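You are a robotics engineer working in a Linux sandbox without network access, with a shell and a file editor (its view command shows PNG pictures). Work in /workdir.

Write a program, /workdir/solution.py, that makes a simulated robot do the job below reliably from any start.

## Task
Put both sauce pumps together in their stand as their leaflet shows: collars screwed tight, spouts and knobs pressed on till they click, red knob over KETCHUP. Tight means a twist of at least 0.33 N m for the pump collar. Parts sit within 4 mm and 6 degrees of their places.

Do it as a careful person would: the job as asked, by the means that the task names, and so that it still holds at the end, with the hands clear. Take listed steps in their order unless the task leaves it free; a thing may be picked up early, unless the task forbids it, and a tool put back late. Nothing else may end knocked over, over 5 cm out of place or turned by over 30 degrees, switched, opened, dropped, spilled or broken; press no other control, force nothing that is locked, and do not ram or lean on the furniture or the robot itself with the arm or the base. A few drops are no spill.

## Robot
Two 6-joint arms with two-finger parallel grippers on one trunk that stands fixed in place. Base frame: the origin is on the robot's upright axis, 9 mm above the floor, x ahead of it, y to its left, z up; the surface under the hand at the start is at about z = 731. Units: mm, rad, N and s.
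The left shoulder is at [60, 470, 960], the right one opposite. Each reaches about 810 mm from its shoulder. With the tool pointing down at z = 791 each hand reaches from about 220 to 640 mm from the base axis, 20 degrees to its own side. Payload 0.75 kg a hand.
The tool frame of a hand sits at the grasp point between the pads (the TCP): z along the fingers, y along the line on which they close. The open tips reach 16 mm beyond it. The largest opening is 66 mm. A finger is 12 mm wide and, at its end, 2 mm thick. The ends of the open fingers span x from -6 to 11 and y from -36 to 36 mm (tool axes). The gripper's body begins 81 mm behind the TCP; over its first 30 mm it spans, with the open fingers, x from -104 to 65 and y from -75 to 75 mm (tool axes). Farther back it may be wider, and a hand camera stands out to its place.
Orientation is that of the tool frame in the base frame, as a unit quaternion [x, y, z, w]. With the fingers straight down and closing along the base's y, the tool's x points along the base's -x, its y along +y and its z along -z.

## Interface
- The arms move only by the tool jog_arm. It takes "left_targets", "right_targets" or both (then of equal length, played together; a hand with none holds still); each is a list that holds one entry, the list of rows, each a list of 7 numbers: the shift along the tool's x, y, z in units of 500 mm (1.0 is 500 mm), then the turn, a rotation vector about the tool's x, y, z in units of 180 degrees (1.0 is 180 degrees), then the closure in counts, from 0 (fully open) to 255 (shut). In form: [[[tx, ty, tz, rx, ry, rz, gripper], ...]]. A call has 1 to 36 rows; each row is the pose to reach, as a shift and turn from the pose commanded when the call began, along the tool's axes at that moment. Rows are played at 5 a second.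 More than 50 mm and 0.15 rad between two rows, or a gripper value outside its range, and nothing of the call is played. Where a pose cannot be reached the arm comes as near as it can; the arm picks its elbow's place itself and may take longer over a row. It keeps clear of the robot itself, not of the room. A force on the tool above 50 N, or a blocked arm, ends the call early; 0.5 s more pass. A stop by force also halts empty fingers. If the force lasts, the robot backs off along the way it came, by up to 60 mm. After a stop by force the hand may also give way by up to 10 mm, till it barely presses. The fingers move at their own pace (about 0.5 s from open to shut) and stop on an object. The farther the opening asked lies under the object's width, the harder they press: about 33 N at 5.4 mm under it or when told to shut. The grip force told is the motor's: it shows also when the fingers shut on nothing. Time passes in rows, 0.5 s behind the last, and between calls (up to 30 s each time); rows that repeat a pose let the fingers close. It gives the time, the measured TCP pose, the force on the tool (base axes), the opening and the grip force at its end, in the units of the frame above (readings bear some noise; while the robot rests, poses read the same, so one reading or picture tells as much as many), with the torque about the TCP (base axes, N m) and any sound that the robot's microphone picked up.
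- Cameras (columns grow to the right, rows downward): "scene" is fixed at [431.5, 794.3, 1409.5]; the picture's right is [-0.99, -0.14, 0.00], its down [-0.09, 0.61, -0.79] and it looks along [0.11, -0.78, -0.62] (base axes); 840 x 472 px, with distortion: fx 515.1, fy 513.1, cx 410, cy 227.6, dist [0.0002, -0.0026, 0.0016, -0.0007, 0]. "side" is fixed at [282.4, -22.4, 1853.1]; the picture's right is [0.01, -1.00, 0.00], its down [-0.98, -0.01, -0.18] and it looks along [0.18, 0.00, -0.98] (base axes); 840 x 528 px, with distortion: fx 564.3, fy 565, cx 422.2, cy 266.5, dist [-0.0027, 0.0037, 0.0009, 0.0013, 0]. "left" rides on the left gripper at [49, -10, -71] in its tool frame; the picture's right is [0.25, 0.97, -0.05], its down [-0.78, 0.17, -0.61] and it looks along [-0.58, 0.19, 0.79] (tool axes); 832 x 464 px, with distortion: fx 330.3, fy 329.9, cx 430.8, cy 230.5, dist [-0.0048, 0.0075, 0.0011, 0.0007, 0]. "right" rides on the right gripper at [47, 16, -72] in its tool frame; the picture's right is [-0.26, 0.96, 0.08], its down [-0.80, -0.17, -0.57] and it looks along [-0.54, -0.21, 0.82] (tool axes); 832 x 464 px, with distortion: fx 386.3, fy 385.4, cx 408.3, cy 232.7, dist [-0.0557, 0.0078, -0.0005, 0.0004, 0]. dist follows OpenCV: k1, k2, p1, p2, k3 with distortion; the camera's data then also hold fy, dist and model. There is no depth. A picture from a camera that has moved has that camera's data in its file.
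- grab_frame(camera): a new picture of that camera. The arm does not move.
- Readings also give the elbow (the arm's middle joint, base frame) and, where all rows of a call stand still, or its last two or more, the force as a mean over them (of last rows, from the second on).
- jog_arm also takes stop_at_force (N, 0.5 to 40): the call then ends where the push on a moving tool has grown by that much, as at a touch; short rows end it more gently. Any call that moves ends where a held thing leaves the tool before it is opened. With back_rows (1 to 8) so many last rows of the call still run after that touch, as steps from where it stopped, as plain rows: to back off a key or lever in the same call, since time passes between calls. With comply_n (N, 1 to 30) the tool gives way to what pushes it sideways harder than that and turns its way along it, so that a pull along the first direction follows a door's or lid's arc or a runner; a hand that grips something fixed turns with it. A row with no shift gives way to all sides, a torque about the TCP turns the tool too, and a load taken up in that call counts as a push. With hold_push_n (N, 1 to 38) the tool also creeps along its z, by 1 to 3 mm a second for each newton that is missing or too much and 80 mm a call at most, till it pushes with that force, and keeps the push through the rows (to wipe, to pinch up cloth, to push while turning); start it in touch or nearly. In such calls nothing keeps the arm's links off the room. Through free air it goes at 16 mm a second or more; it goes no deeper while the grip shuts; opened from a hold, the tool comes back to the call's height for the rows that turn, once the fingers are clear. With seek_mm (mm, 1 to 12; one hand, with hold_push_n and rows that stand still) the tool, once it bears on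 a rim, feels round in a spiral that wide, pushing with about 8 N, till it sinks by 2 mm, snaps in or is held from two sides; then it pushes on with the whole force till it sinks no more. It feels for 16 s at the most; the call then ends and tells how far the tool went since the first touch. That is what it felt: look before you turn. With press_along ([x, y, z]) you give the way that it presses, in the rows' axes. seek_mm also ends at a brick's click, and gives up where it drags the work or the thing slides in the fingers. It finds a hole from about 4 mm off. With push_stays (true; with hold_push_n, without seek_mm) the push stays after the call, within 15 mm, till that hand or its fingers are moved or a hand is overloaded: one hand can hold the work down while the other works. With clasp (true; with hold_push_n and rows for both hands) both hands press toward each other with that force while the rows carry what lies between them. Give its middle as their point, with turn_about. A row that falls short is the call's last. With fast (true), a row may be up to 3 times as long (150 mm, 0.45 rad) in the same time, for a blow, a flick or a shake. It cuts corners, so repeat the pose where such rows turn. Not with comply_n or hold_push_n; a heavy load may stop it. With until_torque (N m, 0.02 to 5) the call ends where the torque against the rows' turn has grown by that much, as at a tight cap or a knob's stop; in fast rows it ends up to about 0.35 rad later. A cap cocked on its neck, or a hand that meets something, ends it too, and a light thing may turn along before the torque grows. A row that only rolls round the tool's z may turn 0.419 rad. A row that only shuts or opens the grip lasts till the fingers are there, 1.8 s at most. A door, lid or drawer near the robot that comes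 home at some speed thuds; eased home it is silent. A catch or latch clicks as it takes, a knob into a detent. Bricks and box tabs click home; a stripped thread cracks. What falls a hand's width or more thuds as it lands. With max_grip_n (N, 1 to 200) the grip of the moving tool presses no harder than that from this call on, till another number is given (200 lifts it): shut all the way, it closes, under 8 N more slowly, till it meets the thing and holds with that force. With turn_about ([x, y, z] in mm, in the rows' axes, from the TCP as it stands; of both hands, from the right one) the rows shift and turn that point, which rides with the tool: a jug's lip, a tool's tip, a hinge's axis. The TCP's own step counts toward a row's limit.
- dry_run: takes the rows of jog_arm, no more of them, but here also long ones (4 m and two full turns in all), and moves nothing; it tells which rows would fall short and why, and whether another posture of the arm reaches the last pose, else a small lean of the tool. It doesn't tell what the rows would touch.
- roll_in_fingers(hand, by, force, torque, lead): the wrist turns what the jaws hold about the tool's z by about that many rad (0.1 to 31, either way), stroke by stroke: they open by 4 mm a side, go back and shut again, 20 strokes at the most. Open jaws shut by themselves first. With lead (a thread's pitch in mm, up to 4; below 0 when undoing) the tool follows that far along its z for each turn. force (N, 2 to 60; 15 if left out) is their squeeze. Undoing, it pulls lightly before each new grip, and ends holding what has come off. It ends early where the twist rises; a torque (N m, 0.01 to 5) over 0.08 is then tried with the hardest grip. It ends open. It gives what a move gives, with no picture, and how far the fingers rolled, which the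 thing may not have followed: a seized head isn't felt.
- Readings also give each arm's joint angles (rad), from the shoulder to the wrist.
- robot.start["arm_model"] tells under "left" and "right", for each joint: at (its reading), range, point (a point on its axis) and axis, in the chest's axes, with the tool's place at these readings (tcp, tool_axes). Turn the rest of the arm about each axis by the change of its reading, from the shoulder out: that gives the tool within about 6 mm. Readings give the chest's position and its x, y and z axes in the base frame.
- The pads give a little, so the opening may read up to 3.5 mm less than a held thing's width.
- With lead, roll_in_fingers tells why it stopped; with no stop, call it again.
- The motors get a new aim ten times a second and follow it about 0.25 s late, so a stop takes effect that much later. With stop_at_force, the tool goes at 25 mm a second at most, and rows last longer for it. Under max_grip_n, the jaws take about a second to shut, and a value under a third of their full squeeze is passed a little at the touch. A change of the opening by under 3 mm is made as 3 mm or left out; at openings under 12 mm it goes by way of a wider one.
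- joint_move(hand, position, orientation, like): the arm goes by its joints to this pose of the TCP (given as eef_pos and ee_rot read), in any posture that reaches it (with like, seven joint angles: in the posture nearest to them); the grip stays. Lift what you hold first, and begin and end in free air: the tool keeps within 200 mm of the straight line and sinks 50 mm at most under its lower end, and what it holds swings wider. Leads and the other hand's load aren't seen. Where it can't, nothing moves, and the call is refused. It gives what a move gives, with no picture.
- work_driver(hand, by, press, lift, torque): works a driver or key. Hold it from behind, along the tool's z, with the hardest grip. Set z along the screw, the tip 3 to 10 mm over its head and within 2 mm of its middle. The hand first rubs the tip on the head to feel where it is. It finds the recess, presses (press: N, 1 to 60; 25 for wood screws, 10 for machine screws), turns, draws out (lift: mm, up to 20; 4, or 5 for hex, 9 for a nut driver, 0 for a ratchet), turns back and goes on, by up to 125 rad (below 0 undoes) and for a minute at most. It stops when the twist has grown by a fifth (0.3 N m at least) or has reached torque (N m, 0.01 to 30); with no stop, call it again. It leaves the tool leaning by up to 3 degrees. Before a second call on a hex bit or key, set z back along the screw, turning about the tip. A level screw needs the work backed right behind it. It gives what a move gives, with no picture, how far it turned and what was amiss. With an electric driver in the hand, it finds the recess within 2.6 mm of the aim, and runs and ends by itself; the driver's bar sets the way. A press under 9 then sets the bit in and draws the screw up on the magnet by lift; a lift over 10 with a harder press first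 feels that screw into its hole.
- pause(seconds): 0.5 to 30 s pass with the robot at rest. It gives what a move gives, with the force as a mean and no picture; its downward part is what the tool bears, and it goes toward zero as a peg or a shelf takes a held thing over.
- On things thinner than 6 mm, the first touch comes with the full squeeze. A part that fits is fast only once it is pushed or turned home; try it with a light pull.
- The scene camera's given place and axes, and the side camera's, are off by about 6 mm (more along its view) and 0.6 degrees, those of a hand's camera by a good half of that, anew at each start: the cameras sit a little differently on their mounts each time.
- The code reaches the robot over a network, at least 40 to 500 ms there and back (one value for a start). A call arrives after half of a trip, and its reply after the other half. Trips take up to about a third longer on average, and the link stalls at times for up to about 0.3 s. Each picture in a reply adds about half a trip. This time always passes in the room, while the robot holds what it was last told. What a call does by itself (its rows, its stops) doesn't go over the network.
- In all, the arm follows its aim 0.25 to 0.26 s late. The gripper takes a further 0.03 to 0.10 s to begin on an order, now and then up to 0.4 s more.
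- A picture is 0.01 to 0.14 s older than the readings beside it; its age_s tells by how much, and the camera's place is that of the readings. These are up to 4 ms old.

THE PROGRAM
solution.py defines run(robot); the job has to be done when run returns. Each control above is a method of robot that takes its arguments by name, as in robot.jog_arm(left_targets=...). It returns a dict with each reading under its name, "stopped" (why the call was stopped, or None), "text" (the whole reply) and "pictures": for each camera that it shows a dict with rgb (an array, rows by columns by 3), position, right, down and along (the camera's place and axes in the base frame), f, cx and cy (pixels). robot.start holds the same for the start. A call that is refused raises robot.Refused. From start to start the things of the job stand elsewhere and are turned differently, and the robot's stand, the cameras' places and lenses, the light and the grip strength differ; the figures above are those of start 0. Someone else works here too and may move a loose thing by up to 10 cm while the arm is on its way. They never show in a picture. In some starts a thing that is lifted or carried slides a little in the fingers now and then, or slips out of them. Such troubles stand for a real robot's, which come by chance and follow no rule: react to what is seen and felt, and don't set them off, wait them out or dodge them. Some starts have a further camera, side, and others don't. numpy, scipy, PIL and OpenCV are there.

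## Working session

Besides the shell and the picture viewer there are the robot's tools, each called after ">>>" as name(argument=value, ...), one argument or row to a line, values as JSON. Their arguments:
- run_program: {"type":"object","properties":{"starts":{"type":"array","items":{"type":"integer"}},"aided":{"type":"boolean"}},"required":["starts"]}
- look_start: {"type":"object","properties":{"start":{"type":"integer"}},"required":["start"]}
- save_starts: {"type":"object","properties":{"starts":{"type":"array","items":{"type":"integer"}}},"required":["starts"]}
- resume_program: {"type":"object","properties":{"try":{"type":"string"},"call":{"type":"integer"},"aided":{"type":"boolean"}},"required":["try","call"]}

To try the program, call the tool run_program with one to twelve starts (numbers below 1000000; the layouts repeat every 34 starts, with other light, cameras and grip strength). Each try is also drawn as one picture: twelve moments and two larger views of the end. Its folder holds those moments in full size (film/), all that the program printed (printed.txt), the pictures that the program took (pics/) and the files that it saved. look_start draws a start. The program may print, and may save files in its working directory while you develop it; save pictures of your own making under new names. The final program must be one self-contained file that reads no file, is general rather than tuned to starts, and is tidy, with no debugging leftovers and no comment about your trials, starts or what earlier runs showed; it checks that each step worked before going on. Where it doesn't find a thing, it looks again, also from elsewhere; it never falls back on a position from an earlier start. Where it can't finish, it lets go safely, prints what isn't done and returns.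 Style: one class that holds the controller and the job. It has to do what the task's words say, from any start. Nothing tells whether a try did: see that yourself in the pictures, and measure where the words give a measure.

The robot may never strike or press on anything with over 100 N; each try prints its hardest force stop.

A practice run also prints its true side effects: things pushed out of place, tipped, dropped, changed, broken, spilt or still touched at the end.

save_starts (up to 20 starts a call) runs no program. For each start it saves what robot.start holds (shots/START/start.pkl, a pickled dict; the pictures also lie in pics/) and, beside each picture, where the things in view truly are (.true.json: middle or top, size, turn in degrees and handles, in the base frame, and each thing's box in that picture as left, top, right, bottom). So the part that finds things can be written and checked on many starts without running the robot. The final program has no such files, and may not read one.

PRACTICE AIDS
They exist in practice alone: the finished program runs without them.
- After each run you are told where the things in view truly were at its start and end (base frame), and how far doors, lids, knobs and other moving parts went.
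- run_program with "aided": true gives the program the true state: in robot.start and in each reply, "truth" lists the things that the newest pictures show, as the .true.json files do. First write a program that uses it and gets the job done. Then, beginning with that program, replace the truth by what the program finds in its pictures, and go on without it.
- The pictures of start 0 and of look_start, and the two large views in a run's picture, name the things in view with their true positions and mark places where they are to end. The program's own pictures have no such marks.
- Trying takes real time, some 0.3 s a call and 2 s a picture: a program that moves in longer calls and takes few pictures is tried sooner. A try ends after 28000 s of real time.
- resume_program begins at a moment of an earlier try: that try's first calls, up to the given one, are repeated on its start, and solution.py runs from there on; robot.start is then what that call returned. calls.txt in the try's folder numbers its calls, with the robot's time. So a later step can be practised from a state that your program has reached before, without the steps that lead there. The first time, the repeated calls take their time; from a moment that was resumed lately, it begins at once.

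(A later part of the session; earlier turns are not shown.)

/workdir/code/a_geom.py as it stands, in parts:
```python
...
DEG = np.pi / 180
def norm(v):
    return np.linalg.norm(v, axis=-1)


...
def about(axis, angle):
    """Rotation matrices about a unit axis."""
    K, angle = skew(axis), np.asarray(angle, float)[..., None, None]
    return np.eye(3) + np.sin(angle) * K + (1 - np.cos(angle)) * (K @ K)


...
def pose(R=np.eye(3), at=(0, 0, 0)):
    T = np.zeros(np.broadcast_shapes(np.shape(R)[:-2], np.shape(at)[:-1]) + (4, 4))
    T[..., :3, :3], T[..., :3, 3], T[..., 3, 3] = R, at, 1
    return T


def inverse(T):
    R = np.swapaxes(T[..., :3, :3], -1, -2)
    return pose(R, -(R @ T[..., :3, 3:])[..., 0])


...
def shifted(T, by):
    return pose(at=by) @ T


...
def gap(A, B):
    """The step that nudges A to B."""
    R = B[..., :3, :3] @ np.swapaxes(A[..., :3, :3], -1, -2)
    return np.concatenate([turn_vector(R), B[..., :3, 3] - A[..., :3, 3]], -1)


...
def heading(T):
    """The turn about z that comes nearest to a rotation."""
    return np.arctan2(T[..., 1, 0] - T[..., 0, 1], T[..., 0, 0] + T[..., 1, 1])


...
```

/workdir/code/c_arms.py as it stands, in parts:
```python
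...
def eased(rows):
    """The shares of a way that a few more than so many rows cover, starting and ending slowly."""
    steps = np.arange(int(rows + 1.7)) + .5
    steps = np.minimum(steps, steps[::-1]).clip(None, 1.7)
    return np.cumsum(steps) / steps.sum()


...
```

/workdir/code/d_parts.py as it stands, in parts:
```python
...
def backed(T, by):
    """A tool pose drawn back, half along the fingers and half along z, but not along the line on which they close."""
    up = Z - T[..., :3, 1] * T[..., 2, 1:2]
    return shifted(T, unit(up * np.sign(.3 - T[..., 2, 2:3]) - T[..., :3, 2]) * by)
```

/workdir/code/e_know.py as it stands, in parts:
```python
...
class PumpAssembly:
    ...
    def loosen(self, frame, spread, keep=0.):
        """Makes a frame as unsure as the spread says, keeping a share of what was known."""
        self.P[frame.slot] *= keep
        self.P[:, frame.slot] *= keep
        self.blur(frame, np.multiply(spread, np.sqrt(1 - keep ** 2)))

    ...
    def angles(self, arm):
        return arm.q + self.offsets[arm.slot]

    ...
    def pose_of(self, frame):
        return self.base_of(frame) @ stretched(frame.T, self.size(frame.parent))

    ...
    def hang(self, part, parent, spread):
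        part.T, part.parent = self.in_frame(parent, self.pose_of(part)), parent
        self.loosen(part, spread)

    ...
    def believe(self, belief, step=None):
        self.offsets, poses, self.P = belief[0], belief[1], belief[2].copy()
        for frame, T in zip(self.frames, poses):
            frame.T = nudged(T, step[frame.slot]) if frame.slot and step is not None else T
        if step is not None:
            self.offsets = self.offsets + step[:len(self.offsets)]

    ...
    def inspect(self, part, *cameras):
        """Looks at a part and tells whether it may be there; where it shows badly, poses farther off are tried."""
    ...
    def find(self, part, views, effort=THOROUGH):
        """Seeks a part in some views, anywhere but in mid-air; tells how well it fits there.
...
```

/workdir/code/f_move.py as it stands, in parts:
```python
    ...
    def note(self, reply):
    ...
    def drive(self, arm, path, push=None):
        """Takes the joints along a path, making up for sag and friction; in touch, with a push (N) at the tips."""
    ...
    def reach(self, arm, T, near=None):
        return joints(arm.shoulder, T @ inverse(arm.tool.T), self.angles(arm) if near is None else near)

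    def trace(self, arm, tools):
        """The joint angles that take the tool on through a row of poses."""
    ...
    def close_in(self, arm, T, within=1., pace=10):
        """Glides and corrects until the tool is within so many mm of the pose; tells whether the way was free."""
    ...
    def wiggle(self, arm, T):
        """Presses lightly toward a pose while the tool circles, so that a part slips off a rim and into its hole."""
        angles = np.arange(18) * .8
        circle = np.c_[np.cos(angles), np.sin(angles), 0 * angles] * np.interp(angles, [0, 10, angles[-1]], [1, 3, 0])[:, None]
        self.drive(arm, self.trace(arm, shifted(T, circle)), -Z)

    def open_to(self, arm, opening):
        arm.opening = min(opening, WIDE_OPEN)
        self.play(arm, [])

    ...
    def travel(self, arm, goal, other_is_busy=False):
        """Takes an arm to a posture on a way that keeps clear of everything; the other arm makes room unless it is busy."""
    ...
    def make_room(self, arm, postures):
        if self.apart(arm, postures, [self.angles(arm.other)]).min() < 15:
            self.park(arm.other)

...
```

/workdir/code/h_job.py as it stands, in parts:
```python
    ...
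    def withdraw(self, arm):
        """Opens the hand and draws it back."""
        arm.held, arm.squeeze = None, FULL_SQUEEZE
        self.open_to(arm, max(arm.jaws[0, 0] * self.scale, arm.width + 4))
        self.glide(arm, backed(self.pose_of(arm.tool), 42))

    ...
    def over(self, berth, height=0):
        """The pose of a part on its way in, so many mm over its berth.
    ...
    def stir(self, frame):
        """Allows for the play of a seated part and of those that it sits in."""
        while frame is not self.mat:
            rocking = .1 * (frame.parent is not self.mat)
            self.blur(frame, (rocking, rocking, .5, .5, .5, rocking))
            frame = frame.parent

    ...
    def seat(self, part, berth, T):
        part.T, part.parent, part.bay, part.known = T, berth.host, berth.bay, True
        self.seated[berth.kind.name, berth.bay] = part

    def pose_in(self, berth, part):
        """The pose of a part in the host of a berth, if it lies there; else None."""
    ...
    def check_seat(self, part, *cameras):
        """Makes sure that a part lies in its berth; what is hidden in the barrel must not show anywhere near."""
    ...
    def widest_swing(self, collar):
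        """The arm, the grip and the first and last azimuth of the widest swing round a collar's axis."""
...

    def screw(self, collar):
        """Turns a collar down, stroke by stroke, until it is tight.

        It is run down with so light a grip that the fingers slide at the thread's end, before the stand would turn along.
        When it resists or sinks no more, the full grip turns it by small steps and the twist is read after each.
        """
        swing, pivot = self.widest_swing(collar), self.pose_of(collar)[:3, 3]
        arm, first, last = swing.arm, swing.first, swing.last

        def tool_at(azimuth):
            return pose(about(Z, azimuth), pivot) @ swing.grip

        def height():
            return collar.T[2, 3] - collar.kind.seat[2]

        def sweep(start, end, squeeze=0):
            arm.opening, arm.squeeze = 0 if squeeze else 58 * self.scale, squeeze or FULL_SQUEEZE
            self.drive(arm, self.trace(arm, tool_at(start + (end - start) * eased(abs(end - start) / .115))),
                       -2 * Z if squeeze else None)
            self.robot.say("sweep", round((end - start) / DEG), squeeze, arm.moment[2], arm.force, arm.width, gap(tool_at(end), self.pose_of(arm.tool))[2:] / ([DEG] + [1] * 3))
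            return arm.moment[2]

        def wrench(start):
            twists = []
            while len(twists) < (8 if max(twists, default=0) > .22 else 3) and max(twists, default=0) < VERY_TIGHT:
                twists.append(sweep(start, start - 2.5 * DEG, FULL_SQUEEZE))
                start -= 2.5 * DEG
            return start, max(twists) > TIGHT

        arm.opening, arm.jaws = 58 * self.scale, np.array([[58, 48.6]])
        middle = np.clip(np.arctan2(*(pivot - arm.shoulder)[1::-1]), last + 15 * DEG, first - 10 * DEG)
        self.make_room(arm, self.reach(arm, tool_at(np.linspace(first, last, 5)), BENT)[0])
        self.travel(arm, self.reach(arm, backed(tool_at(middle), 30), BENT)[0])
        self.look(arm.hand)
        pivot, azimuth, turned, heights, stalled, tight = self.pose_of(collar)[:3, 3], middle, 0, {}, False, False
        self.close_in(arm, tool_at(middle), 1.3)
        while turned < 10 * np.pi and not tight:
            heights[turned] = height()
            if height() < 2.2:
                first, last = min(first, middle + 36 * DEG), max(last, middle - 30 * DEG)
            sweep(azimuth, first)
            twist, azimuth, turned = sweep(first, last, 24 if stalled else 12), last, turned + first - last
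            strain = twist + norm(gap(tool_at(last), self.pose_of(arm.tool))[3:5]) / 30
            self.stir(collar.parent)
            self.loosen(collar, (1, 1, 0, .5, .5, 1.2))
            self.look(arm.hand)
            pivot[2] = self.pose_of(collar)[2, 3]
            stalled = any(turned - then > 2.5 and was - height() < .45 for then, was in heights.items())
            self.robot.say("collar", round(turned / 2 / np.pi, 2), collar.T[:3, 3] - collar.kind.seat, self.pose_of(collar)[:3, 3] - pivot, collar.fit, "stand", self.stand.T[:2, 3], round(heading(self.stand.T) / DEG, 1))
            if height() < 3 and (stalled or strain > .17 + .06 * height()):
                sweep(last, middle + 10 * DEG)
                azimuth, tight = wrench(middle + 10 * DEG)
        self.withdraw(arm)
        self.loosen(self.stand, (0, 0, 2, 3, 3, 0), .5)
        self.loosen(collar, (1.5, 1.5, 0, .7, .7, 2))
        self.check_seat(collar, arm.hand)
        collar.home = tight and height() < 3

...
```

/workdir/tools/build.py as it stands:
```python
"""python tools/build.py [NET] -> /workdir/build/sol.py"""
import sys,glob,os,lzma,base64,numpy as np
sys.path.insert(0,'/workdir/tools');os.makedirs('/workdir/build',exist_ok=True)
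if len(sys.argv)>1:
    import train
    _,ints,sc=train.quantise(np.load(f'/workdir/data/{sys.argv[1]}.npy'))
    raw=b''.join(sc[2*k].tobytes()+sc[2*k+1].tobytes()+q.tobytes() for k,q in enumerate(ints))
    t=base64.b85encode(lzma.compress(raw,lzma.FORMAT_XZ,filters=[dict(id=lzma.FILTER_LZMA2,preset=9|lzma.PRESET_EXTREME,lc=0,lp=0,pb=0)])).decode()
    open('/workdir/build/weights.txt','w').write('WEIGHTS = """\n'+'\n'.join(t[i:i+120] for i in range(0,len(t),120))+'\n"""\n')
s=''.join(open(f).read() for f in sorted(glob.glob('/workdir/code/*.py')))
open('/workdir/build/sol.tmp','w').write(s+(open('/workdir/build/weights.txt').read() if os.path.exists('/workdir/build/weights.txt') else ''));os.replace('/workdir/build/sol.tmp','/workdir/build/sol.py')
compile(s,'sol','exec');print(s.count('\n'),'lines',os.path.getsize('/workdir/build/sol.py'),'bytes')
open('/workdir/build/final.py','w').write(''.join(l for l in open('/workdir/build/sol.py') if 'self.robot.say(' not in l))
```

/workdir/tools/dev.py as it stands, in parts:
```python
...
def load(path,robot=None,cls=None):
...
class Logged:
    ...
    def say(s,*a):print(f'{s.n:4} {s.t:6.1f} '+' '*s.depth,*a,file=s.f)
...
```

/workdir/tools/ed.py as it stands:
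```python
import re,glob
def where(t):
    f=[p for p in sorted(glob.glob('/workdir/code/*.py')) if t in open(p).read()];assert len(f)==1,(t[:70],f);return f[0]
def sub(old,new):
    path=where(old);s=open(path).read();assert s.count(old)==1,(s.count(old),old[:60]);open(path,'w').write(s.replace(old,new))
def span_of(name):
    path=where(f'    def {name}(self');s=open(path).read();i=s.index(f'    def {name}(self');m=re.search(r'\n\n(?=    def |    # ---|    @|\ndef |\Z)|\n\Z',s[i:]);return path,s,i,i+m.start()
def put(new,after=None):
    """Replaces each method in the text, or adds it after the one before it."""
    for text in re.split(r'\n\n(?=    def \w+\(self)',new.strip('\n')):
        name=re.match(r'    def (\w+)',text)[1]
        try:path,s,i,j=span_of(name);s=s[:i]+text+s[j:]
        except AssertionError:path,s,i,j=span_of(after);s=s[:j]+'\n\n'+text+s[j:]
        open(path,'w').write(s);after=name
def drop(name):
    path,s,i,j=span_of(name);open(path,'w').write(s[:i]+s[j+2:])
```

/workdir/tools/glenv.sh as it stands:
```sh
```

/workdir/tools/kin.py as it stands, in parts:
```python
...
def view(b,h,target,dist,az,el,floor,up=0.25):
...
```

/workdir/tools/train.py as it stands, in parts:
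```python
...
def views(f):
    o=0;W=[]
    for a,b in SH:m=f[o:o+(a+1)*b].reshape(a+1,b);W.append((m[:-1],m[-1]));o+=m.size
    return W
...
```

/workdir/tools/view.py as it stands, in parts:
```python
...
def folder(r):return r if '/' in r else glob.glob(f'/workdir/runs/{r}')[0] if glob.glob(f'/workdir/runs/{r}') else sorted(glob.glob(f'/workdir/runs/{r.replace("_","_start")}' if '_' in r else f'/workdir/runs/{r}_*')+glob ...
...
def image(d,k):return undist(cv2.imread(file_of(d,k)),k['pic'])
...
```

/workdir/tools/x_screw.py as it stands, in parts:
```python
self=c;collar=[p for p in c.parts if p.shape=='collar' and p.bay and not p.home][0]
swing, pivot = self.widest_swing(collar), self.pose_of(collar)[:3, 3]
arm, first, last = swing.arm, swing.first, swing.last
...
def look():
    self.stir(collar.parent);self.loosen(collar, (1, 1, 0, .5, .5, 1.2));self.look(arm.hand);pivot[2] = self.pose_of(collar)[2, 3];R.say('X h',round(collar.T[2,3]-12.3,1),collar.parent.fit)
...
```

```bash
cd /workdir && sed -n 95,215p code/d_parts.py | cut -c1-220
```

```text
    share = area / np.bincount(shape.labels, area)[shape.labels] ** .7
    face = np.searchsorted(np.cumsum(share), (np.arange(96) + .5) / 96 * share.sum())
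    dots = (corners[face] * random.dirichlet([1, 1, 1], 96)[..., None]).sum(1)
    cloud = (corners[:, None] * random.dirichlet([.4] * 3, (len(corners), 24))[..., None]).sum(2).reshape(-1, 3)
    cloud = cloud[np.unique((cloud / (3 + shape.radius / 6)).round(), True, axis=0)[1]]
    pieces = np.unique(ALIKE[shape.labels])
    extremes = [V[(V @ COMPASS[::3].T).argmax(0)] for V in (corners[ALIKE[shape.labels] == piece].reshape(-1, 3) for piece in pieces)]
    worth = np.full(256, .3 if name == "stand" else -.15)
    worth[[L.room, L.mat]], worth[[L.robot, BEYOND]], worth[np.isin(ALIKE, ALIKE[shape.labels])] = -1, 0, .6
    holds, pushes = (Record(**dict(zip(("tips", "jaws", "costs"), map(np.array, zip(*rows))))) if rows else None
                     for rows in (holds, pushes))
    return Record(name=name, host=host, seat=np.array(seat, float), mouth=mouth, drop=drop, turns=turns, likes=likes,
                  proud={"plunger": 36, "collar": 15, "knob": 9, "spout": 10}.get(name, 2.6),
                  force={"plunger": 35, "knob": 7, "spout": 7}.get(name, 0),
                  bays=(0,) if name in ("pan", "grate") else (1, -1), rests=resting(shape, ups), shape=shape,
                  worth=worth, pieces=pieces, corners=np.array(extremes), dots=dots, names=shape.labels[face], visible=visibility(shape, dots), cloud=cloud, holds=holds, pushes=pushes)


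LEANS, BELOW, AROUND = range(-70, 71, 5), range(115, 246, 5), range(0, 360, 15)
TIPPED = [(*side, rise) for side in ((1, 0), (-1, 0), (0, 1), (0, -1)) for rise in (.85, .5)]
KINDS = {kind.name: kind for kind in (
    part_kind("pan", "stand", (TRAY_X, 0, 8.2), 3.3, 0, 2, [Z, -Z, X],
              sum((grips((-25.1, y, 10), 2.8, (90, 270), LEANS, lowest=5.5, cost=abs(y) / 15, play=5)
                   for y in (-40, -20, 0, 20, 40)), grips((0, 98.6, 10), 2.8, (0, 180), LEANS, lowest=5.5, cost=6, play=5))
              + sum((grips((0, y, 6), 53, (90, 270), beyond=3, cost=3, play=6) for y in (-30, 0, 30)), [])
              + edge_grips(21, 0, 14)),
    part_kind("grate", "pan", (0, 0, 3.3), 10.7, 5, 2, [Z, -Z, X],
              sum((grips((0, y, 13), 43, (90, 270), LEANS, lowest=8, cost=abs(y) / 10, play=5)
                   + grips((0, y, 6), 43, (90, 270), BELOW, beyond=4, play=5) for y in (-40, -20, 0, 20, 40)), [])
              + grips((20.2, 0, 2), 2.5, (90, 270), BELOW, beyond=2, cost=4, play=5)
              + edge_grips(18, 0, 16)),
    part_kind("jar", "stand", (0, BAY_Y, 8.2), 76, 0, 2, [Z, X, Y],
              grips((48.8, 0, 87), 2.4, (90, 270), LEANS, lowest=80.5, play=6)
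              + grips((0, 43.8, 87), 2.4, (0, 180), LEANS, lowest=80.5, play=6)),
    part_kind("lid", "jar", (0, 0, 86.3), 6, 0, 1, [Z],
              grips((NECK_X, 0, 19), 37.4, AROUND, range(-40, 61, 10), beyond=7, lowest=10.5)
              + sum((grips((x, y, -1.3), 2, (0, 180), BELOW, beyond=3, play=6) for x in (-20, 0, 20) for y in (39.5, -39.5)), [])
              + edge_grips(0, 39, 8) + edge_grips(0, -39, 8) + edge_grips(45, 0, 8) + edge_grips(-46, 0, 8)),
    part_kind("barrel", "lid", (NECK_X, 0, -60.4), 85, 7, ROUND, [Z, (1, 0, .046), -Z],
              grips((0, 0, 90), 35, beyond=9, lowest=81) + grips((0, 0, 90), 35, beyond=2, cost=4)),
    part_kind("ball", "barrel", (0, 0, 6.7), 91, 91, ROUND, [Z],
              grips((0, 0, 8), 16, tilts=(0,), beyond=5.5) + grips((0, 0, 8), 16, tilts=(0,), beyond=2.5, cost=4, play=4)),
    part_kind("spring", "barrel", (0, 0, 8.3), 86.7, 60, ROUND, [Z, X],
              grips((0, 0, 41), 20, beyond=7.5) + grips((0, 0, 41), 20, beyond=2.5, cost=4, play=4)),
    part_kind("plunger", "barrel", (0, 0, 58.4), 36.6, 0, ROUND, [Z, (1, 0, -.075)],
              grips((0, 0, 58), 11.8, beyond=9) + grips((0, 0, 50), 11.8, beyond=5.5, cost=1)
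              + grips((0, 0, 7), 20.6, beyond=2.5, cost=4, play=4),
              grips((0, 0, 63), 11.8, beyond=9)),
    part_kind("collar", "lid", (NECK_X, 0, 12.3), 59, 8, ROUND, [Z, X, -Z],
              grips((0, 0, 15), 48.6, beyond=8)),
    part_kind("knob", "plunger", (0, 0, 60), 13, 2, ROUND, [Z, X, -Z, (.9, 0, .43)],
              grips((0, 0, 21), 42, beyond=8),
              grips((3, 0, 0), 0, tilts=range(10, 61, 10), beyond=0, lowest=31, play=0)),
    part_kind("spout", "lid", (SOCKET_X, 0, 8.2), 14.3, 2, 1, [(.08, 1, -.035), (.08, -1, -.035), Z],
              sum((grips((x, 0, 52.3), 9.3, banks=(90, -90), beyond=3.8, cost=5, play=7) for x in (-20, -40)),
                  grips((0, 0, 26), 17, AROUND, range(-90, 91, 10), beyond=6.5)),
              sum((grips((6.5, 0, 0), 9.3, (azimuth,), (tilt,), beyond=0, lowest=34.5, cost=abs(azimuth) / 3 + 70 / tilt, play=6)
                   for azimuth in range(-20, 21, 5) for tilt in range(20, 81, 10)), [])),
)}
LONG, HIDDEN = ("pan", "grate"), ("ball", "spring")
STAND = part_kind("stand", "mat", (0, 0, 0), 0, 0, 1, [Z], ())


def nearest_like(kind, W, like, scale=1):
    """Of the poses in which a part looks as at W, the one that is turned most like another."""
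    if kind.name == "ball":
        return shifted(like, apply(W - like, kind.shape.middle * scale))
    poses = W @ stretched(kind.likes, scale)
    W = poses[(poses[:, :3, :3] * like[:3, :3]).sum((1, 2)).argmax()]
    return W @ pose(about(Z, heading(inverse(W) @ like))) if kind.turns == ROUND else W


def turned_round(kind, rests):
    """Some poses of a part, each turned about z by steps until it looks the same again."""
    return np.array([pose(about(Z, azimuth * DEG)) @ rest for rest in rests
                     for azimuth in range(0, 360 // kind.turns if abs(rest[2, 2]) > .99 else 360, 30)])


def distinct(kind, poses, apart, most):
    """The first few of some poses of a part that differ by more than an angle, or by a like shift."""
    found, middle, ball = [], pose(at=kind.dots.mean(0)), kind.name == "ball"
    while len(poses) and len(found) < most:
        found.append(poses[0])
        twins = poses[0] @ kind.likes[:1 if ball else None] @ middle
        turned = np.einsum("aij,bij->ab", poses[:, :3, :3], twins[:, :3, :3]).max(1) < 1 + 2 * np.cos(apart)
        poses = poses[turned & (not ball) | (norm((poses @ middle - twins[0])[:, :3, 3]) > 30 * apart)]
    return np.array(found)


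def likeness(kind, poses, views):
    """How well the labels in some views agree with a part at each of some poses in the mat's frame."""
    total = 0
    for view in views:
        M = inverse(view.camera.T) @ poses
        points = apply(M, kind.dots)
        rows, columns = pixels_at(view, flattened(points))
        found, clear = view.labels[rows, columns], points[..., 2] < view.depth[rows, columns] + 4
        front = clear & kind.visible[((inverse(M)[..., :3, 3] - kind.shape.middle) @ COMPASS.T).argmax(-1)]
        total = (total + (kind.worth[found] * clear).sum(-1) / (clear.sum(-1) + 2)
                 + .6 * (front & (found == kind.names)).sum(-1) / (front.sum(-1) + 1))
    return total


def coverage(kind, poses, views):
    """How well a part at each of some poses covers the hints in some views: pixels on the borders of its labels."""
    total, ways = 0, about(Z, np.arange(12) * np.pi / 6)[:, :2, 0].T.astype("f")
    for view in views:
        points = apply(inverse(view.camera.T) @ poses[:, None], kind.corners).astype("f")
        nearest = points[..., 2].min(2)[:, view.pieces]
        outside = (view.hints @ ways - (flattened(points) @ ways).max(2)[:, view.pieces]).max(2) * nearest
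        shows = (nearest > 15) & (nearest < view.depth[pixels_at(view, view.hints)] + 4)
        total = total + (shows / (1 + outside.clip(0) / (1 + kind.shape.radius / 25))).sum(1) / 40
    return total


def backed(T, by):
    """A tool pose drawn back, half along the fingers and half along z, but not along the line on which they close."""
    up = Z - T[..., :3, 1] * T[..., 2, 1:2]
    return shifted(T, unit(up * np.sign(.3 - T[..., 2, 2:3]) - T[..., :3, 2]) * by)
```

```bash
cd /workdir && . tools/env.sh && mkdir -p bak/pre_screw && cp code/*.py bak/pre_screw/ && python - <<'EOF'
from ed import *
put('''
    def screw(self, collar):
        """Turns a collar down, stroke by stroke, until it is tight.

        It is run down with so light a grip that the fingers slide at the thread's end, before the stand would turn along.
        When it resists or sinks no more, the full grip turns it by small steps and the twist is read after each.
        The hand bears down all the while, as the lid lies loose on its jar.
        """
        swing, pivot, lid = self.widest_swing(collar), self.pose_of(collar)[:3, 3], collar.parent
        arm, first, last = swing.arm, swing.first, swing.last

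        def tool_at(azimuth):
            return pose(about(Z, azimuth), pivot) @ swing.grip

        def height():
            return collar.T[2, 3] - collar.kind.seat[2]

        def shut(squeeze):
            if arm.opening:
                self.drive(arm, [self.angles(arm)])
                arm.squeeze = squeeze
                self.open_to(arm, 0)

        def sweep(start, end, squeeze=0):
            tools = tool_at(start + (end - start) * eased(abs(end - start) / .115))
            if squeeze:
                shut(squeeze)
                sunk = min((self.pose_of(arm.tool) - tools[0])[2, 3], 0)
                self.drive(arm, self.trace(arm, shifted(tools, sunk * Z)), -.3 * min(squeeze, 20) * Z)
                self.robot.say("sweep", round((end - start) / DEG), squeeze, round(sunk, 1), arm.moment[2], arm.force, arm.width, gap(tool_at(end), self.pose_of(arm.tool))[2:] / ([DEG] + [1] * 3))
            else:
                arm.opening, arm.squeeze = 58 * self.scale, FULL_SQUEEZE
                self.drive(arm, self.trace(arm, tools))
            return arm.moment[2]

        def wrench(start):
            twists = []
            while len(twists) < (8 if max(twists, default=0) > .22 else 3) and max(twists, default=0) < VERY_TIGHT:
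                twists.append(sweep(start, start - 2.5 * DEG, FULL_SQUEEZE))
                start -= 2.5 * DEG
            return start, max(twists) > TIGHT

        def put_back(move):
            pivot[:] = self.pose_of(collar)[:3, 3]
            sweep(first, np.clip(middle - heading(move) / 2, last, first))
            shut(FULL_SQUEEZE)
            tool = move @ self.pose_of(arm.tool)
            self.close_in(arm, shifted(tool, (lid.kind.mouth + 1) * Z), 1.3, 5)
            self.wiggle(arm, tool)
            raise RuntimeError("the lid had ridden up on its jar")

        arm.opening, arm.jaws = 58 * self.scale, np.array([[58, 48.6]])
        middle = np.clip(np.arctan2(*(pivot - arm.shoulder)[1::-1]), last + 15 * DEG, first - 10 * DEG)
        self.make_room(arm, self.reach(arm, tool_at(np.linspace(first, last, 5)), BENT)[0])
        self.travel(arm, self.reach(arm, backed(tool_at(middle), 30), BENT)[0])
        self.look(arm.hand)
        pivot, azimuth, turned, heights, stalled, tight = self.pose_of(collar)[:3, 3], middle, 0, {}, False, False
        self.close_in(arm, tool_at(middle), 1.3)
        while turned < 10 * np.pi and not tight:
            heights[turned] = height()
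            if height() < 2.2:
                first, last = min(first, middle + 36 * DEG), max(last, middle - 30 * DEG)
            sweep(azimuth, first)
            move = self.way_home(lid, arm.hand)
            if move is not None:
                put_back(move)
            twist = sweep(first, last, 24 if stalled else 20 if height() > 4 else 12)
            azimuth, turned = last, turned + first - last
            strain = twist + norm(gap(tool_at(last), self.pose_of(arm.tool))[3:5]) / 30
            self.stir(lid)
            self.loosen(collar, (1, 1, 0, .5, .5, 1.2))
            self.look(arm.hand)
            pivot[2] = self.pose_of(collar)[2, 3]
            stalled = any(turned - then > 2.5 and was - height() < .45 for then, was in heights.items())
            self.robot.say("collar", round(turned / 2 / np.pi, 2), collar.T[:3, 3] - collar.kind.seat, self.pose_of(collar)[:3, 3] - pivot, collar.fit, lid.fit, "stand", self.stand.T[:2, 3], round(heading(self.stand.T) / DEG, 1))
            if height() < 3 and (stalled or strain > .17 + .06 * height()):
                sweep(last, middle + 10 * DEG)
                azimuth, tight = wrench(middle + 10 * DEG)
        self.withdraw(arm)
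        self.loosen(self.stand, (0, 0, 2, 3, 3, 0), .5)
        self.loosen(collar, (1.5, 1.5, 0, .7, .7, 2))
        self.check_seat(collar, arm.hand)
        collar.home = tight and height() < 3 and self.way_home(lid, arm.hand) is None

    def way_home(self, part, camera):
        """The move that takes a seated part back into its berth, if it shows badly there and plainly beside it; else None."""
        if part.fit is None or part.fit > PLAIN:
            return None
        berth = self.berth(part.kind, part.bay)
        self.inspect(part, camera)
        if part.fit is not None and part.fit < PLAIN:
            belief = self.belief()
            if self.find(part, self.views[-1:]) > PLAIN and norm((self.pose_of(part) - self.over(berth))[:3, 3]) < 45:
                self.hang(part, berth.host, (2, 2, 2, 1, 1, 1))
            else:
                self.believe(belief)
                part.parent, part.known = berth.host, True
        if self.pose_in(berth, part) is None:
            return self.over(berth) @ inverse(self.pose_of(part))
''', after='widest_swing')
EOF
grep -n "def heading" -A4 code/a_geom.py; grep -n "def eased" -A6 code/*.py; grep -n "QUIET" tools/dev.py | head -3; python tools/build.py; cat tools/dev.py
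```

```text
113:def heading(T):
114-    """The turn about z that comes nearest to a rotation."""
115-    return np.arctan2(T[..., 1, 0] - T[..., 0, 1], T[..., 0, 0] + T[..., 1, 1])
116-
117-
code/c_arms.py:70:def eased(rows):
code/c_arms.py-71-    """The shares of a way that a few more than so many rows cover, starting and ending slowly."""
code/c_arms.py-72-    steps = np.arange(int(rows + 1.7)) + .5
code/c_arms.py-73-    steps = np.minimum(steps, steps[::-1]).clip(None, 1.7)
code/c_arms.py-74-    return np.cumsum(steps) / steps.sum()
code/c_arms.py-75-
code/c_arms.py-76-
78:QUIET=set('''surround set_upright clearance unexplained scatter look_from get_clear loose blur neighbour in_the_way take onlookers point_ahead scale add_part listen add_frame loosen size angles base_of pose_of in_world in_frame hang twists belief believe in_sight fit take_in look ground guesses lay note_pose note play drive reach
127:    if callable(f) and n not in QUIET and n not in OPT.get('quiet',[]) and not n.startswith('_') and not isinstance(f,staticmethod):setattr(Dev,n,traced(n))
2258 lines 683652 bytes
"""Development wrapper: logs calls, looks and states. Options in /workdir/dev.json."""
import sys,os,json,pickle,gzip,time,glob,traceback,shutil,functools,numpy as np
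sys.path[:0]=['/workdir/build']
import sol
from sol import *
np.set_printoptions(precision=1,suppress=True,linewidth=170)
def desc(T):z=T[:3,2];return f'{T[:3,3]} t{np.degrees(np.arccos(np.clip(-z[2],-1,1))):.0f} a{np.degrees(np.arctan2(z[1],z[0])):.0f}'
def pdesc(T):return f'{T[:3,3]} tilt {np.degrees(np.arccos(np.clip(T[2,2],-1,1))):.1f} yaw {np.degrees(heading(T)):.1f}'
def short(v):
    if isinstance(v,Record):
        if hasattr(v,'hand'):return v.hand
        if hasattr(v,'kind'):return f'{v.kind.name}#{getattr(v,"number",v.bay)}'
        if hasattr(v,'name'):return v.name
        if hasattr(v,'number'):return str(v.shape)
        return '{'+' '.join(f'{k}={short(x)}' for k,x in vars(v).items())+'}'
    if isinstance(v,np.ndarray):return desc(v) if v.shape==(4,4) else str(v) if v.size<8 else f'arr{v.shape}'
    if isinstance(v,(tuple,list)):return '('+','.join(short(x) for x in v[:6])+')'
    if isinstance(v,dict):return ','.join(map(str,v))
    if isinstance(v,float):return f'{v:.2f}'
    return str(v)
def save(c,path):
    d={k:v for k,v in vars(c).items() if k not in('robot','net')}
    d['views']=[Record(**{**vars(v),'depth':None}) for v in c.views]
    with gzip.open(path,'wb',1) as f:pickle.dump(d,f)
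def load(path,robot=None,cls=None):
    c=object.__new__(cls or PumpAssembly);vars(c).update(pickle.load(gzip.open(path)));c.robot=robot;c.net=sol.load_net()
    if not hasattr(c,'mat'):
        c.mat,c.stand=c.frames[:2];c.mat.shape,c.stand.shape='mat','stand';c.stand.T=np.eye(4);c.landmarks.pop(1);c.stand.kind,c.stand.bay,c.stand.fit=STAND,None,None;c.parts.insert(0,c.stand);c.surveyed=True;c.clicks=0
        for p in c.seated.values():
            if p.parent is c.mat:p.parent=c.stand
            if p.kind.name in('ball','spring'):p.T=pose(at=KINDS[p.kind.name].seat)
        for a in c.arms:a.squeeze=200;a.last_opening=a.opening
    if not hasattr(c,'moves'):
        c.moves=0
        for v in c.views:v.moves=-1
    for v in c.views:v.depth=np.broadcast_to(1e4,v.labels.shape)
    for a in c.arms:
        if hasattr(a,"release"):a.jaws=np.array([[a.release[0],getattr(a,"grasp",0)]])
    if not hasattr(c,'balances'):c.balances={n:np.eye(3) for n in c.cameras}
    if not hasattr(c,'troubled'):c.troubled=False;c.wanted=c.arms[0].held or c.arms[1].held
    for p in c.parts:
        if not hasattr(p,"flat"):p.flat=True
        if not hasattr(p,"shunned"):p.shunned=0
        if not hasattr(p,"missed"):p.missed=[]
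        if not hasattr(p,"red"):p.red=.3
        if not hasattr(p,'misses'):p.misses=0;p.doubted=False
        p.kind=KINDS.get(p.kind.name,STAND)
        if not hasattr(p,'home'):p.home=p.bay is not None;p.picks=p.turned=p.clicks=0
    return c
class Logged:
    def __init__(s,robot,n=0):s.r=robot;s.start=robot.start;s.n=n;s.t=robot.start.get('time',0);s.f=open('trace.txt','w',1);s.depth=0;s.log=open('calls.pkl','wb');s.looks=open('looks.pkl','wb');s.pic={};s.truth=None;s.mark=n;s.began=time.time();s.fits={}
    def say(s,*a):print(f'{s.n:4} {s.t:6.1f} '+' '*s.depth,*a,file=s.f)
    c=None;plan=None
    def drop(s,k):
        """opens the fingers during a carry, once for each entry of OPT drops"""
        arm=next((a for a in (s.c.arms if s.c else []) if a.held and a.hand+'_targets' in k),None)
        if not arm or arm.opening or arm.held.shape not in OPT.get('drops',[]):return False
        if s.plan is None or s.plan[0] is not arm.held:s.plan=[arm.held,np.random.randint(*OPT.get('rows',(4,42)))]
        rows=k[arm.hand+'_targets'][0];at=s.plan[1];s.plan[1]-=len(rows)
        if at>=len(rows) or at>29:return False
        at=max(at,0);rows=(rows+rows[-1:]*3)[:at+3];g=int(max(255-255*(arm.width+12)/66,0))
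        k[arm.hand+'_targets']=[rows[:at]+[r[:6]+[g] for r in rows[at:]]+rows[-1:]*4];OPT['drops'].remove(arm.held.shape);s.plan=None;return True
    def __getattr__(s,name):
        def call(**k):
            if s.n-s.mark>OPT.get('patience',130) or time.time()-s.began>60*OPT.get('minutes',70):raise SystemExit('dev limit')
            fake=name=='jog_arm' and s.drop(k)
            try:r=getattr(s.r,name)(**k)
            except s.r.Refused as e:s.say('REFUSED',name,e);raise
            if fake:r['stopped']='stopped: TEST DROP';s.mark=s.n
            s.n+=1;s.t=r.get('time',s.t)
            for cam in r.get('pictures') or {}:s.pic[cam]=s.n
            if r.get('truth'):s.truth=r['truth']
            pickle.dump((s.n,name,k,{a:b for a,b in r.items() if a!='pictures'}),s.log);s.log.flush()
            ex=[l for l in r['text'].split('\n') if 'ound' in l and 'round' not in l or 'heard' in l or 'microph' in l]
            if r.get('stopped') or ex:s.say('!!',r.get('stopped'),*ex)
            return r
        return s.r.Refused if name=='Refused' else call
QUIET=set('''surround set_upright clearance unexplained scatter look_from get_clear loose blur neighbour in_the_way take onlookers point_ahead scale add_part listen add_frame loosen size angles base_of pose_of in_world in_frame hang twists belief believe in_sight fit take_in look ground guesses lay note_pose note play drive reach
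 cruise trace room obstacles load apart routes grips_of crowding strain holds spots berth over stir check_grip grips_well advance check_held make_room run pictures persist steps seat pose_in fetch lower_in'''.split())
class Dev(PumpAssembly):
    def steps(c):return [(k,b) for k,b in super().steps() if not((k.name,b) in c.seated and c.seated[k.name,b].home) and k.name not in OPT.get('skip',[]) and b*OPT.get('bay',0)>=0]
    def persist(c,times,step,*a):return True if step==c.survey and c.surveyed else super().persist(times,step,*a)
    def onlookers(c,arm,*a):
        r=super().onlookers(arm,*a);m=[x for x in OPT.get('miss',[]) if arm.held and x[0]==arm.held.shape]
        if m:
            OPT['miss'].remove(m[0]);W=c.pose_of(arm.held);x=m[0][1:];c.check_held(arm,*r);c.close_in(arm,nudged(W,np.r_[0,0,x[3]*DEG,c.mat.T[:3,:3]@x[:3]])@inverse(arm.held.T))
            c.open_to(arm,arm.width+12);c.robot.pause(seconds=.5);c.open_to(arm,0);c.robot.mark=c.robot.n;raise RuntimeError('TEST MISS')
        return r
    def take_in(c,pictures,*a,**k):
        t=time.process_time();r=super().take_in(pictures,*a,**k);R=c.robot
        frames=[(f.shape,c.pose_of(f),c.size(f),getattr(f,'fit',None),f.number,bool(f.parent and f.parent.arm)) for f in c.frames if f.shape and f.known]
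        for name,v in zip(pictures,c.views[-len(pictures):]):
            pickle.dump(dict(n=R.pic.get(name,0),name=name,pic={k:x for k,x in pictures[name].items() if k!='rgb'},labels=cv2.imencode('.png',v.labels)[1],C=c.pose_of(v.camera),frames=frames,truth=R.truth,
                             offsets=c.offsets,tools={a.hand:(c.pose_of(a.tool),float(a.width),c.angles(a)) for a in c.arms}),R.looks)
        R.looks.flush();R.fits={p.number:p.fit for p in c.parts};R.say('look',*pictures,f'stand {r:.2f}',' '.join(f'{p.kind.name[:3]}{p.number}:{p.fit:.2f}' for p in c.parts if p.fit is not None and (p.fit<.6 or p.parent.arm or p is getattr(c,'focus',None))),f'({time.process_time()-t:.1f}s)',
                              *[f'held {pdesc(c.pose_of(a.held))}' for a in c.arms if a.held]);return r
def traced(name):
    f=getattr(PumpAssembly,name)
    def g(c,*a,**k):
        R=c.robot
        if name in OPT.get('keep',['put_in','insert','screw','seek','set_down','pick','push_home','recover']):
            vs=c.views;c.views=[Record(**{**vars(v),'rgb':None}) for v in vs] if c.seated else vs;save(c,f'state_{R.n:04}_{name}.pkl');c.views=vs
        if name=='approach':c.focus=a[1]
        if name in('put_in','screw','push_home'):
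            R.mark=R.n;R.say('real',round((time.time()-R.began)/60,1))
            if name=='put_in' and a[0].name==OPT.get('until'):raise SystemExit('dev end')
        leaf=name in('glide','open_to','travel','hop','find','plan','choose','redness','inspect')
        if not leaf and name!='close_in':R.say(name,*map(short,a),*[f'{x}={short(y)}' for x,y in k.items()])
        R.depth+=1;t=time.process_time()
        try:r=f(c,*a,**k)
        except Exception as e:R.say('xx',name,repr(e)[:200]);raise
        finally:R.depth-=1
        t=time.process_time()-t;t=f'({t:.1f}s)' if t>.3 else ''
        if name=='glide':e=gap(a[1],c.pose_of(a[0].tool));R.say(name,a[0].hand,desc(a[1]),'err',e[3:],np.degrees(e[:3]),'F',a[0].force,'Mz',a[0].moment[2],'w',a[0].width,*map(short,k.values()))
        elif name=='open_to':R.say(name,a[0].hand,short(float(a[1])),'->',a[0].width)
        elif name in('travel','hop'):R.say(name,a[0].hand,desc(c.pose_of(a[0].tool)),'err',gap(links(a[0].shoulder,a[1])[3],c.base_of(a[0].tool))[3:] if a[1:] else '',t)
        elif name=='find':R.say(name,short(a[0]),f'{a[0].fit:.2f}',pdesc(c.pose_of(a[0])),t)
        elif name=='inspect':
            if a[0].fit is not None and a[0].fit!=R.fits.get(a[0].number):R.say('refit',short(a[0]),f'{a[0].fit:.2f}',pdesc(c.pose_of(a[0])),t)
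        elif leaf:R.say(name,*map(short,a),'->',short(r),t)
        elif r is not None and name not in('carry',) and not(name in('close_in','watch') and r):R.say(' ->',short(r))
        return r
    return g
OPT=json.load(open('/workdir/dev.json')) if os.path.exists('/workdir/dev.json') else {}
if '_start' in os.getcwd():OPT.update(OPT.get('per',{}).get(os.getcwd().split('_start')[1].split('_')[0],{}))
for n,f in vars(PumpAssembly).items():
    if callable(f) and n not in QUIET and n not in OPT.get('quiet',[]) and not n.startswith('_') and not isinstance(f,staticmethod):setattr(Dev,n,traced(n))
def run(robot):
    t0=time.process_time();open('code.py.txt','w').write(open('/workdir/build/sol.py').read().split('\nWEIGHTS = ')[0])
    if robot.start.get('time',0)>0:
        here=os.getcwd().split('_start')[1].split('_')[0]
        path=[p for p in OPT['states'] if p.split('_start')[1].split('/')[0].split('_')[0]==here][0];R=Logged(robot,int(path.split('state_')[1][:4]));c=load('/workdir/runs/'+path,R,Dev)
    else:R=Logged(robot);c=Dev(R)
    R.c=c
    try:
        if OPT.get('script'):exec(open('/workdir/'+OPT['script']).read(),{**globals(),'c':c,'R':R})
        else:c.run()
    except SystemExit as e:R.say(e);print(e)
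    except Exception:R.say(traceback.format_exc());print(traceback.format_exc()[-400:])
    save(c,f'state_{R.n:04}_end.pkl');print(f'calls {R.n} time {R.t:.0f} cpu {time.process_time()-t0:.0f} seated {len(c.seated)}')
```

```bash
cd /workdir && . tools/env.sh && sed -n 1,25p tools/view.py | cut -c1-260; cat > tools/tlid.py <<'EOF'
"""replays the looks of a screw step and asks way_home"""
import sys;from dev import *;import view
def items(p):
    f=open(p,'rb')
    while True:
        try:yield pickle.load(f)
        except EOFError:return
for run in sys.argv[1:]:
    d=view.folder(run);calls={n:(name,k,r) for n,name,k,r in items(d+'/calls.pkl')};looks={l['n']:l for l in items(d+'/looks.pkl')}
    states=sorted(glob.glob(d+'/state_*'))
    for i,s in enumerate(states):
        if 'screw' not in s:continue
        num=lambda s:int(s.split('state_')[1][:4]);a=num(s);b=next(num(x) for x in states if num(x)>a)
        class R:
            Refused=KeyError
            def say(*a):pass
            def grab_frame(camera):return dict(pictures={camera:pic})
        c=load(s,R);collar=[p for p in c.parts if p.shape=='collar' and p.bay and not p.home][0];lid=collar.parent;out=[]
        for n in range(a+1,min(b,a+75)+1):
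            name,k,r=calls[n]
            if name!='grab_frame':c.note(r);continue
            if n not in looks:continue
            pic=dict(looks[n]['pic'],rgb=view.image(d,looks[n]))
            c.stir(lid);c.loosen(collar,(1,1,0,.5,.5,1.2));c.look(k['camera']);f=lid.fit
            m=c.way_home(lid,k['camera'])
            out.append('-' if f is None else f'{f:.1f}'[1:] if f>PLAIN else f'[{n}:{f:.2f}>{lid.fit:.2f}'+('' if m is None else f' MOVE {(m@c.pose_of(lid)-c.pose_of(lid))[:3,3]} {heading(m)/DEG:.0f}')+']')
        print(run,a,' '.join(out),flush=True)
EOF
timeout 500 python tools/tlid.py 030_215 029_191 030_214 030_223
```

```text
"""python tools/view.py RUN N[:cam][,N..] [zoom=part#|held|shape] [mode=o|r|l] [cols=3] [r=60] [px=400]"""
import sys,glob,pickle,numpy as np,cv2
sys.path[:0]=['/workdir/tools','/workdir/build']
from sol import *
from sheet import sheet
PAL=np.random.default_rng(3).integers(40,255,(256,3)).astype('u1');PAL[0]=0;PAL[1]=(30,70,30);PAL[3]=70;PAL[255]=0
def items_of(path):
    out=[]
    with open(path,'rb') as f:
        while 1:
            try:out.append(pickle.load(f))
            except Exception:return out
def folder(r):return r if '/' in r else glob.glob(f'/workdir/runs/{r}')[0] if glob.glob(f'/workdir/runs/{r}') else sorted(glob.glob(f'/workdir/runs/{r.replace("_","_start")}' if '_' in r else f'/workdir/runs/{r}_*')+glob.glob(f'/workdir/runs/{r.replace("_","_s
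def undist(bgr,p):
    real,ideal=(np.array([[p['f'],0,p['cx']],[0,fy,p['cy']],[0,0,1]]) for fy in(p.get('fy',p['f']),p['f']))
    return cv2.remap(bgr,*cv2.initUndistortRectifyMap(real,np.array(p.get('dist',np.zeros(5)),float),None,ideal,bgr.shape[1::-1],cv2.CV_32FC1),cv2.INTER_CUBIC,borderMode=cv2.BORDER_REPLICATE)
INDEX={}
def file_of(d,k):
    if d not in INDEX:
        import json;INDEX[d]={}
        for f in sorted(glob.glob(d+'/pics/*.json')):
            if '.true' not in f:j=json.load(open(f));INDEX[d].setdefault((tuple(j['position']),tuple(j['along']),j.get('age_s')),f[:-4]+'png')
    p=k['pic'];return INDEX[d].get((tuple(map(float,p['position'])),tuple(map(float,p['along'])),p.get('age_s')),f"{d}/pics/{k['n']:03}_{k['name']}.png")
def image(d,k):return undist(cv2.imread(file_of(d,k)),k['pic'])
def draw(bgr,k,mode='o',zoom=None,r=60,px=400):
030_215 487 .8 .6 .6 .6 .7 .7 .6 .7 .7 .7 .7 .8 .7 .7 .8 .5 .5
030_215 591 .9 [598:0.27>0.84 MOVE [-0.7  1.6 -4.9] 7] .5 .8 .8 .8 [613:0.25>0.83 MOVE [ 1.8  1.  -7.9] 9] [616:0.29>0.87 MOVE [ 0.1 -0.8 -7.3] 11] .8 .9 [625:0.10>0.83 MOVE [-1.6 -4.2 -7.1] 28] .8 .8 .7 .7 [640:0.00>0.61 MOVE [-17.4 -14.   -6.6] 95] [643:0.00>0.32 MOVE [-16.1 -14.7  -6.2] 96] [646:0.00>0.53 MOVE [-26.6  14.6  -6.5] 161] [649:0.02>0.82 MOVE [-3.3 13.2 -7. ] -20] [652:0.05>0.50 MOVE [-26.3  13.5  -7.2] -149] [655:0.00>0.53 MOVE [-28.3   3.3  -9. ] -154] [658:0.03>0.36 MOVE [-29.6   6.1  -7.6] -154]
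030_215 658 [660:0.03>0.00] [664:0.03>0.41] [667:0.01>0.63 MOVE [-4.6 20.9 -7. ] -52] [670:0.01>0.65 MOVE [-5.  -3.  -5.2] 47] [673:0.00>0.00 MOVE [-3.9 -4.1 -4.7] 47] [676:0.03>0.36 MOVE [-4.1 -4.3 -4.6] 47] [679:0.00>0.79 MOVE [ 1.6 17.3 -6.9] -27] [682:0.00>0.82 MOVE [-7.3 -5.3 -6.9] 67] [685:0.00>0.33 MOVE [-7.3 -6.3 -5.7] 65] [688:0.06>0.00 MOVE [-7.1 -6.7 -5.7] 65] [691:0.01>0.00 MOVE [-7.8 -5.4 -5.6] 65] [694:0.06>0.36 MOVE [-7.8 -5.4 -5.6] 65] [697:0.02>0.46 MOVE [-7.3 -3.5  4.3] 53] [700:0.02>0.00 MOVE [-7.4 -3.6  4.3] 53] [703:0.01>0.70 MOVE [-2.4 20.4 -7.4] -38] [706:0.00>0.86 MOVE [-9.3 -5.5 -6.7] 63] [709:0.00>0.00 MOVE [-8.9 -5.6 -6.4] 63] [712:0.03>0.00 MOVE [-8.7 -6.4 -6.4] 63] [715:0.03>0.81 MOVE [-0.1  9.4 -6.5] 4] .9
030_215 718 [720:0.31>0.46 MOVE [ 3.5  7.2 -3.9] 3] [726:0.04>0.35 MOVE [ 7.9  7.7 -4.2] 3]
030_215 731 [733:0.15>0.64 MOVE [ 8.2  0.7 -6.5] 89] [737:0.01>0.00 MOVE [ 8.2  0.7 -6.5] 89] [740:0.01>0.31 MOVE [ 8.2  0.7 -6.5] 89] [743:0.01>0.00 MOVE [ 8.2  0.7 -6.5] 89] [746:0.40>0.57 MOVE [ 7.9 -0.3 -6.8] 90] [749:0.00>0.00 MOVE [ 7.9 -0.3 -6.8] 90] [752:0.00>0.45 MOVE [ 7.9 -0.3 -6.8] 90] [755:0.06>0.74 MOVE [ 5.9 11.2 -6. ] -4] [758:0.00>0.70 MOVE [-9.6 -8.3 -7. ] 96] [761:0.06>0.34 MOVE [-10.1 -10.7  -6.3] 95] [764:0.00>0.46 MOVE [-10.1 -10.7  -6.3] 95] [767:0.00>0.44 MOVE [-10.1 -10.7  -6.3] 95] [779:0.01>0.00 MOVE [-9.9 -9.2 -6.4] 95] [782:0.00>0.00 MOVE [-10.4  -8.6  -5.4] 95] [785:0.03>0.36 MOVE [-10.2  -7.7  -5.4] 95] [788:0.00>0.68 MOVE [11.4 16.8 -8.5] -43] [791:0.02>0.00 MOVE [10.9 17.1 -8.6] -43] [794:0.00>0.00 MOVE [12.5 20.3 -6.5] -43] [797:0.12>0.35 MOVE [12.7 21.4 -6.4] -43] [800:0.00>0.47 MOVE [-19.1  11.   -9.1] -161] [803:0.03>0.00 MOVE [-19.2  10.8  -9.2] -161] [806:0.04>0.57 MOVE [-13.6  22.1  -7. ] -139]
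030_215 870 [873:0.00>0.00 MOVE [ -7.9 -12.5  -1.1] 7] [877:0.02>0.32 MOVE [ -8.  -12.5  -1.3] 7] [880:0.00>0.36 MOVE [ -7.3 -12.2  -1.3] 6] [883:0.02>0.45 MOVE [ 24.  -29.7  -7. ] -162] [886:0.00>0.00 MOVE [ 26.9 -28.9  -6.8] -162] [889:0.03>0.00 MOVE [ 26.3 -28.6  -6.7] -162] [892:0.00>0.00 MOVE [ 26.9 -27.7  -6.9] -162] [895:0.02>0.57 MOVE [-6.9 -9.7 -6.3] -30] [898:0.00>0.00 MOVE [-6.8 -9.8 -5.7] -31] [901:0.00>0.00 MOVE [-6.9 -9.8 -5.7] -31] [904:0.02>0.00 MOVE [-7.  -9.8 -5.7] -31] [907:0.01>0.00 MOVE [-7.5 -9.8 -5.7] -31] [910:0.01>0.00 MOVE [-7.6 -9.8 -5.6] -31] [913:0.01>0.00 MOVE [-7.7 -9.7 -5.5] -31] [916:0.01>0.00 MOVE [-7.8 -9.6 -5.5] -31] [919:0.00>0.00 MOVE [-7.7 -9.6 -5.5] -31]
```

```bash
cd /workdir && . tools/env.sh && sed -i "s/rgb=view.image(d,looks\[n\])/rgb=cv2.imread(view.file_of(d,looks[n]))[...,::-1].copy()/" tools/tlid.py && bgrun /tmp/tlid.log python tools/tlid.py 029_191 030_214 030_223 030_204 030_206 030_209 030_218 030_220 030_226 030_232 030_233; for r in 226 233; do echo == $r; grep -n "not in the grip" runs/030_start$r/trace.txt | grep "xx" | cut -c1-110; done; n=$(grep "push_home spout" runs/030_start226/trace.txt | head -1 | awk '{print $1}'); ts_ 030_226 $n $((n+45)) 150 | head -60
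```

```text
== 226
1170: 801 1320.9    xx push_home RuntimeError('the spout is not in the grip')
1187: 810 1331.5    xx push_home RuntimeError('the spout is not in the grip')
1275: 869 1417.7    xx push_home RuntimeError('the spout is not in the grip')
== 233
1136: 771 1319.3    xx push_home RuntimeError('the spout is not in the grip')
792 look L R stand 0.82 spo31:0.79
792 pose_in spout [0.7 -3.6 -0.9 -0.2 0.1 0.9] 0.7934782608695652
792 real 53.0
792 push_home spout#31
792 park right
795 look L stand 0.82 spo31:0.73
796 glide L [539.2 13.3 905.4] t54 a-2 err [-0.9 1.2 -1.2] F [-7.4 7.9 2.3] w 19.6
797 look L stand 0.74 lid28:0.55 spo31:0.76 col35:0.58
798 glide L [545.8 13. 891.2] t54 a-3 err [-0. 2.3 -2.3] F [-6.5 9.2 0.3] w 19.6
799 glide L [545.8 13. 891.2] t54 a-3 err [0.6 0.2 -0.4] F [-3.7 4.6 -0.8] w 19.6
801 open_to L 0.00 -> 13.4
801 xx push_home RuntimeError('the spout is not in the grip')
801 recover
802 open_to L 19.95 -> 19.5
803 glide L [527.5 12.9 931. ] t54 a-3 err [0.8 0.3 2.8] F [7.6 -10.3 -2.2] w 19.5
803 real 53.4
803 push_home spout#31
805 look L stand 0.87 spo31:0.82
806 glide L [538.7 13. 905.6] t54 a-2 err [0.7 0.5 -0.7] F [-5.9 8.4 1.9] w 19.5
807 look L stand 0.80 spo31:0.88
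808 glide L [546.1 12.7 891.5] t54 a-3 err [-0.3 0.4 -1.3] F [-7.2 9.3 1.6] w 19.5
810 open_to L 0.00 -> 13.9
810 xx push_home RuntimeError('the spout is not in the grip')
810 recover
811 open_to L 19.95 -> 19.9
812 glide L [527.6 12.6 928. ] t55 a-3 err [1.2 0.2 0.8] F [7.8 -10.3 -2.8] w 19.9
812 real 53.6
812 push_home spout#31
814 look L stand 0.83 spo31:0.83
815 glide L [538.6 12.8 905.7] t55 a-2 err [-0.9 1.4 0.4] F [-6.4 8.5 0.2] w 19.9
816 look L stand 0.78 lid28:0.57 spo31:0.84
817 glide L [546.4 12.5 891.5] t55 a-2 err [1. 0.1 -0.1] F [-8.3 9.7 1.2] w 19.9
819 open_to L 0.00 -> 7.6
821 look L R stand 0.76 spo31:0.82
821 point_ahead 0.7 [1.3 -4.5] 0.8192771084337349
821 press L [551.2 13. 883.2] t50 a-4 43
822 !! None heard: snap
822 glide L [551.2 13. 889.5] t50 a-4 err [0.7 -0.4 1.6] F [-6.8 7.9 5.1] w 7.6
824 open_to L 19.95 -> 19.5
825 glide L [533.4 13.2 928.4] t50 a-4 err [-0.5 -1.3 0.7] F [5.8 -7.3 -2.3] w 19.5
825 check_seat spout#31 L right
827 look L R stand 0.77 spo31:0.53
827 pose_in spout [0.3 -1.8 1.2 0.3 0.2 0.8] 0.5342465753424658
827 real 54.4
827 put_in spout -1
827 pose_in spout [-83.3 -40.5 33.5 -42.5 -352.6 -93.4] None
827 plan spout#32 arr(1, 4, 4) 4 -> {cost=10.40 arm=right grip=980 spot=None}
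827 pick R spout#32 980
829 look R stand 0.77 spo32:0.91
830 glide R [455.2 -397.9 781.9] t5 a23 err [-0.5 -0.2 1. ] F [1.9 -1. 1.7] w 21.3
831 look R stand 0.79 spo32:0.83
832 glide R [456.8 -396.9 764.9] t5 a8 err [-1. 0.8 0.2] F [-5.4 -2.5 2.8] w 21.3
833 glide R [456.8 -396.9 764.9] t5 a8 err [-0.4 -0. -0.7] F [-1.2 -0.6 1.7] w 21.3
834 open_to R 0.00 -> 7.6
835 glide R [456.8 -396.9 799.9] t5 a8 err [-0.3 -1. -1.2] F [0.1 0.7 -4.9] w 7.6
836 look R stand 0.70 sta1:0.60 spo32:0.88 held [504.2 -421.1 789.3] tilt 93.0 yaw 39.7
836 insert R spout#-1
836 park left
```

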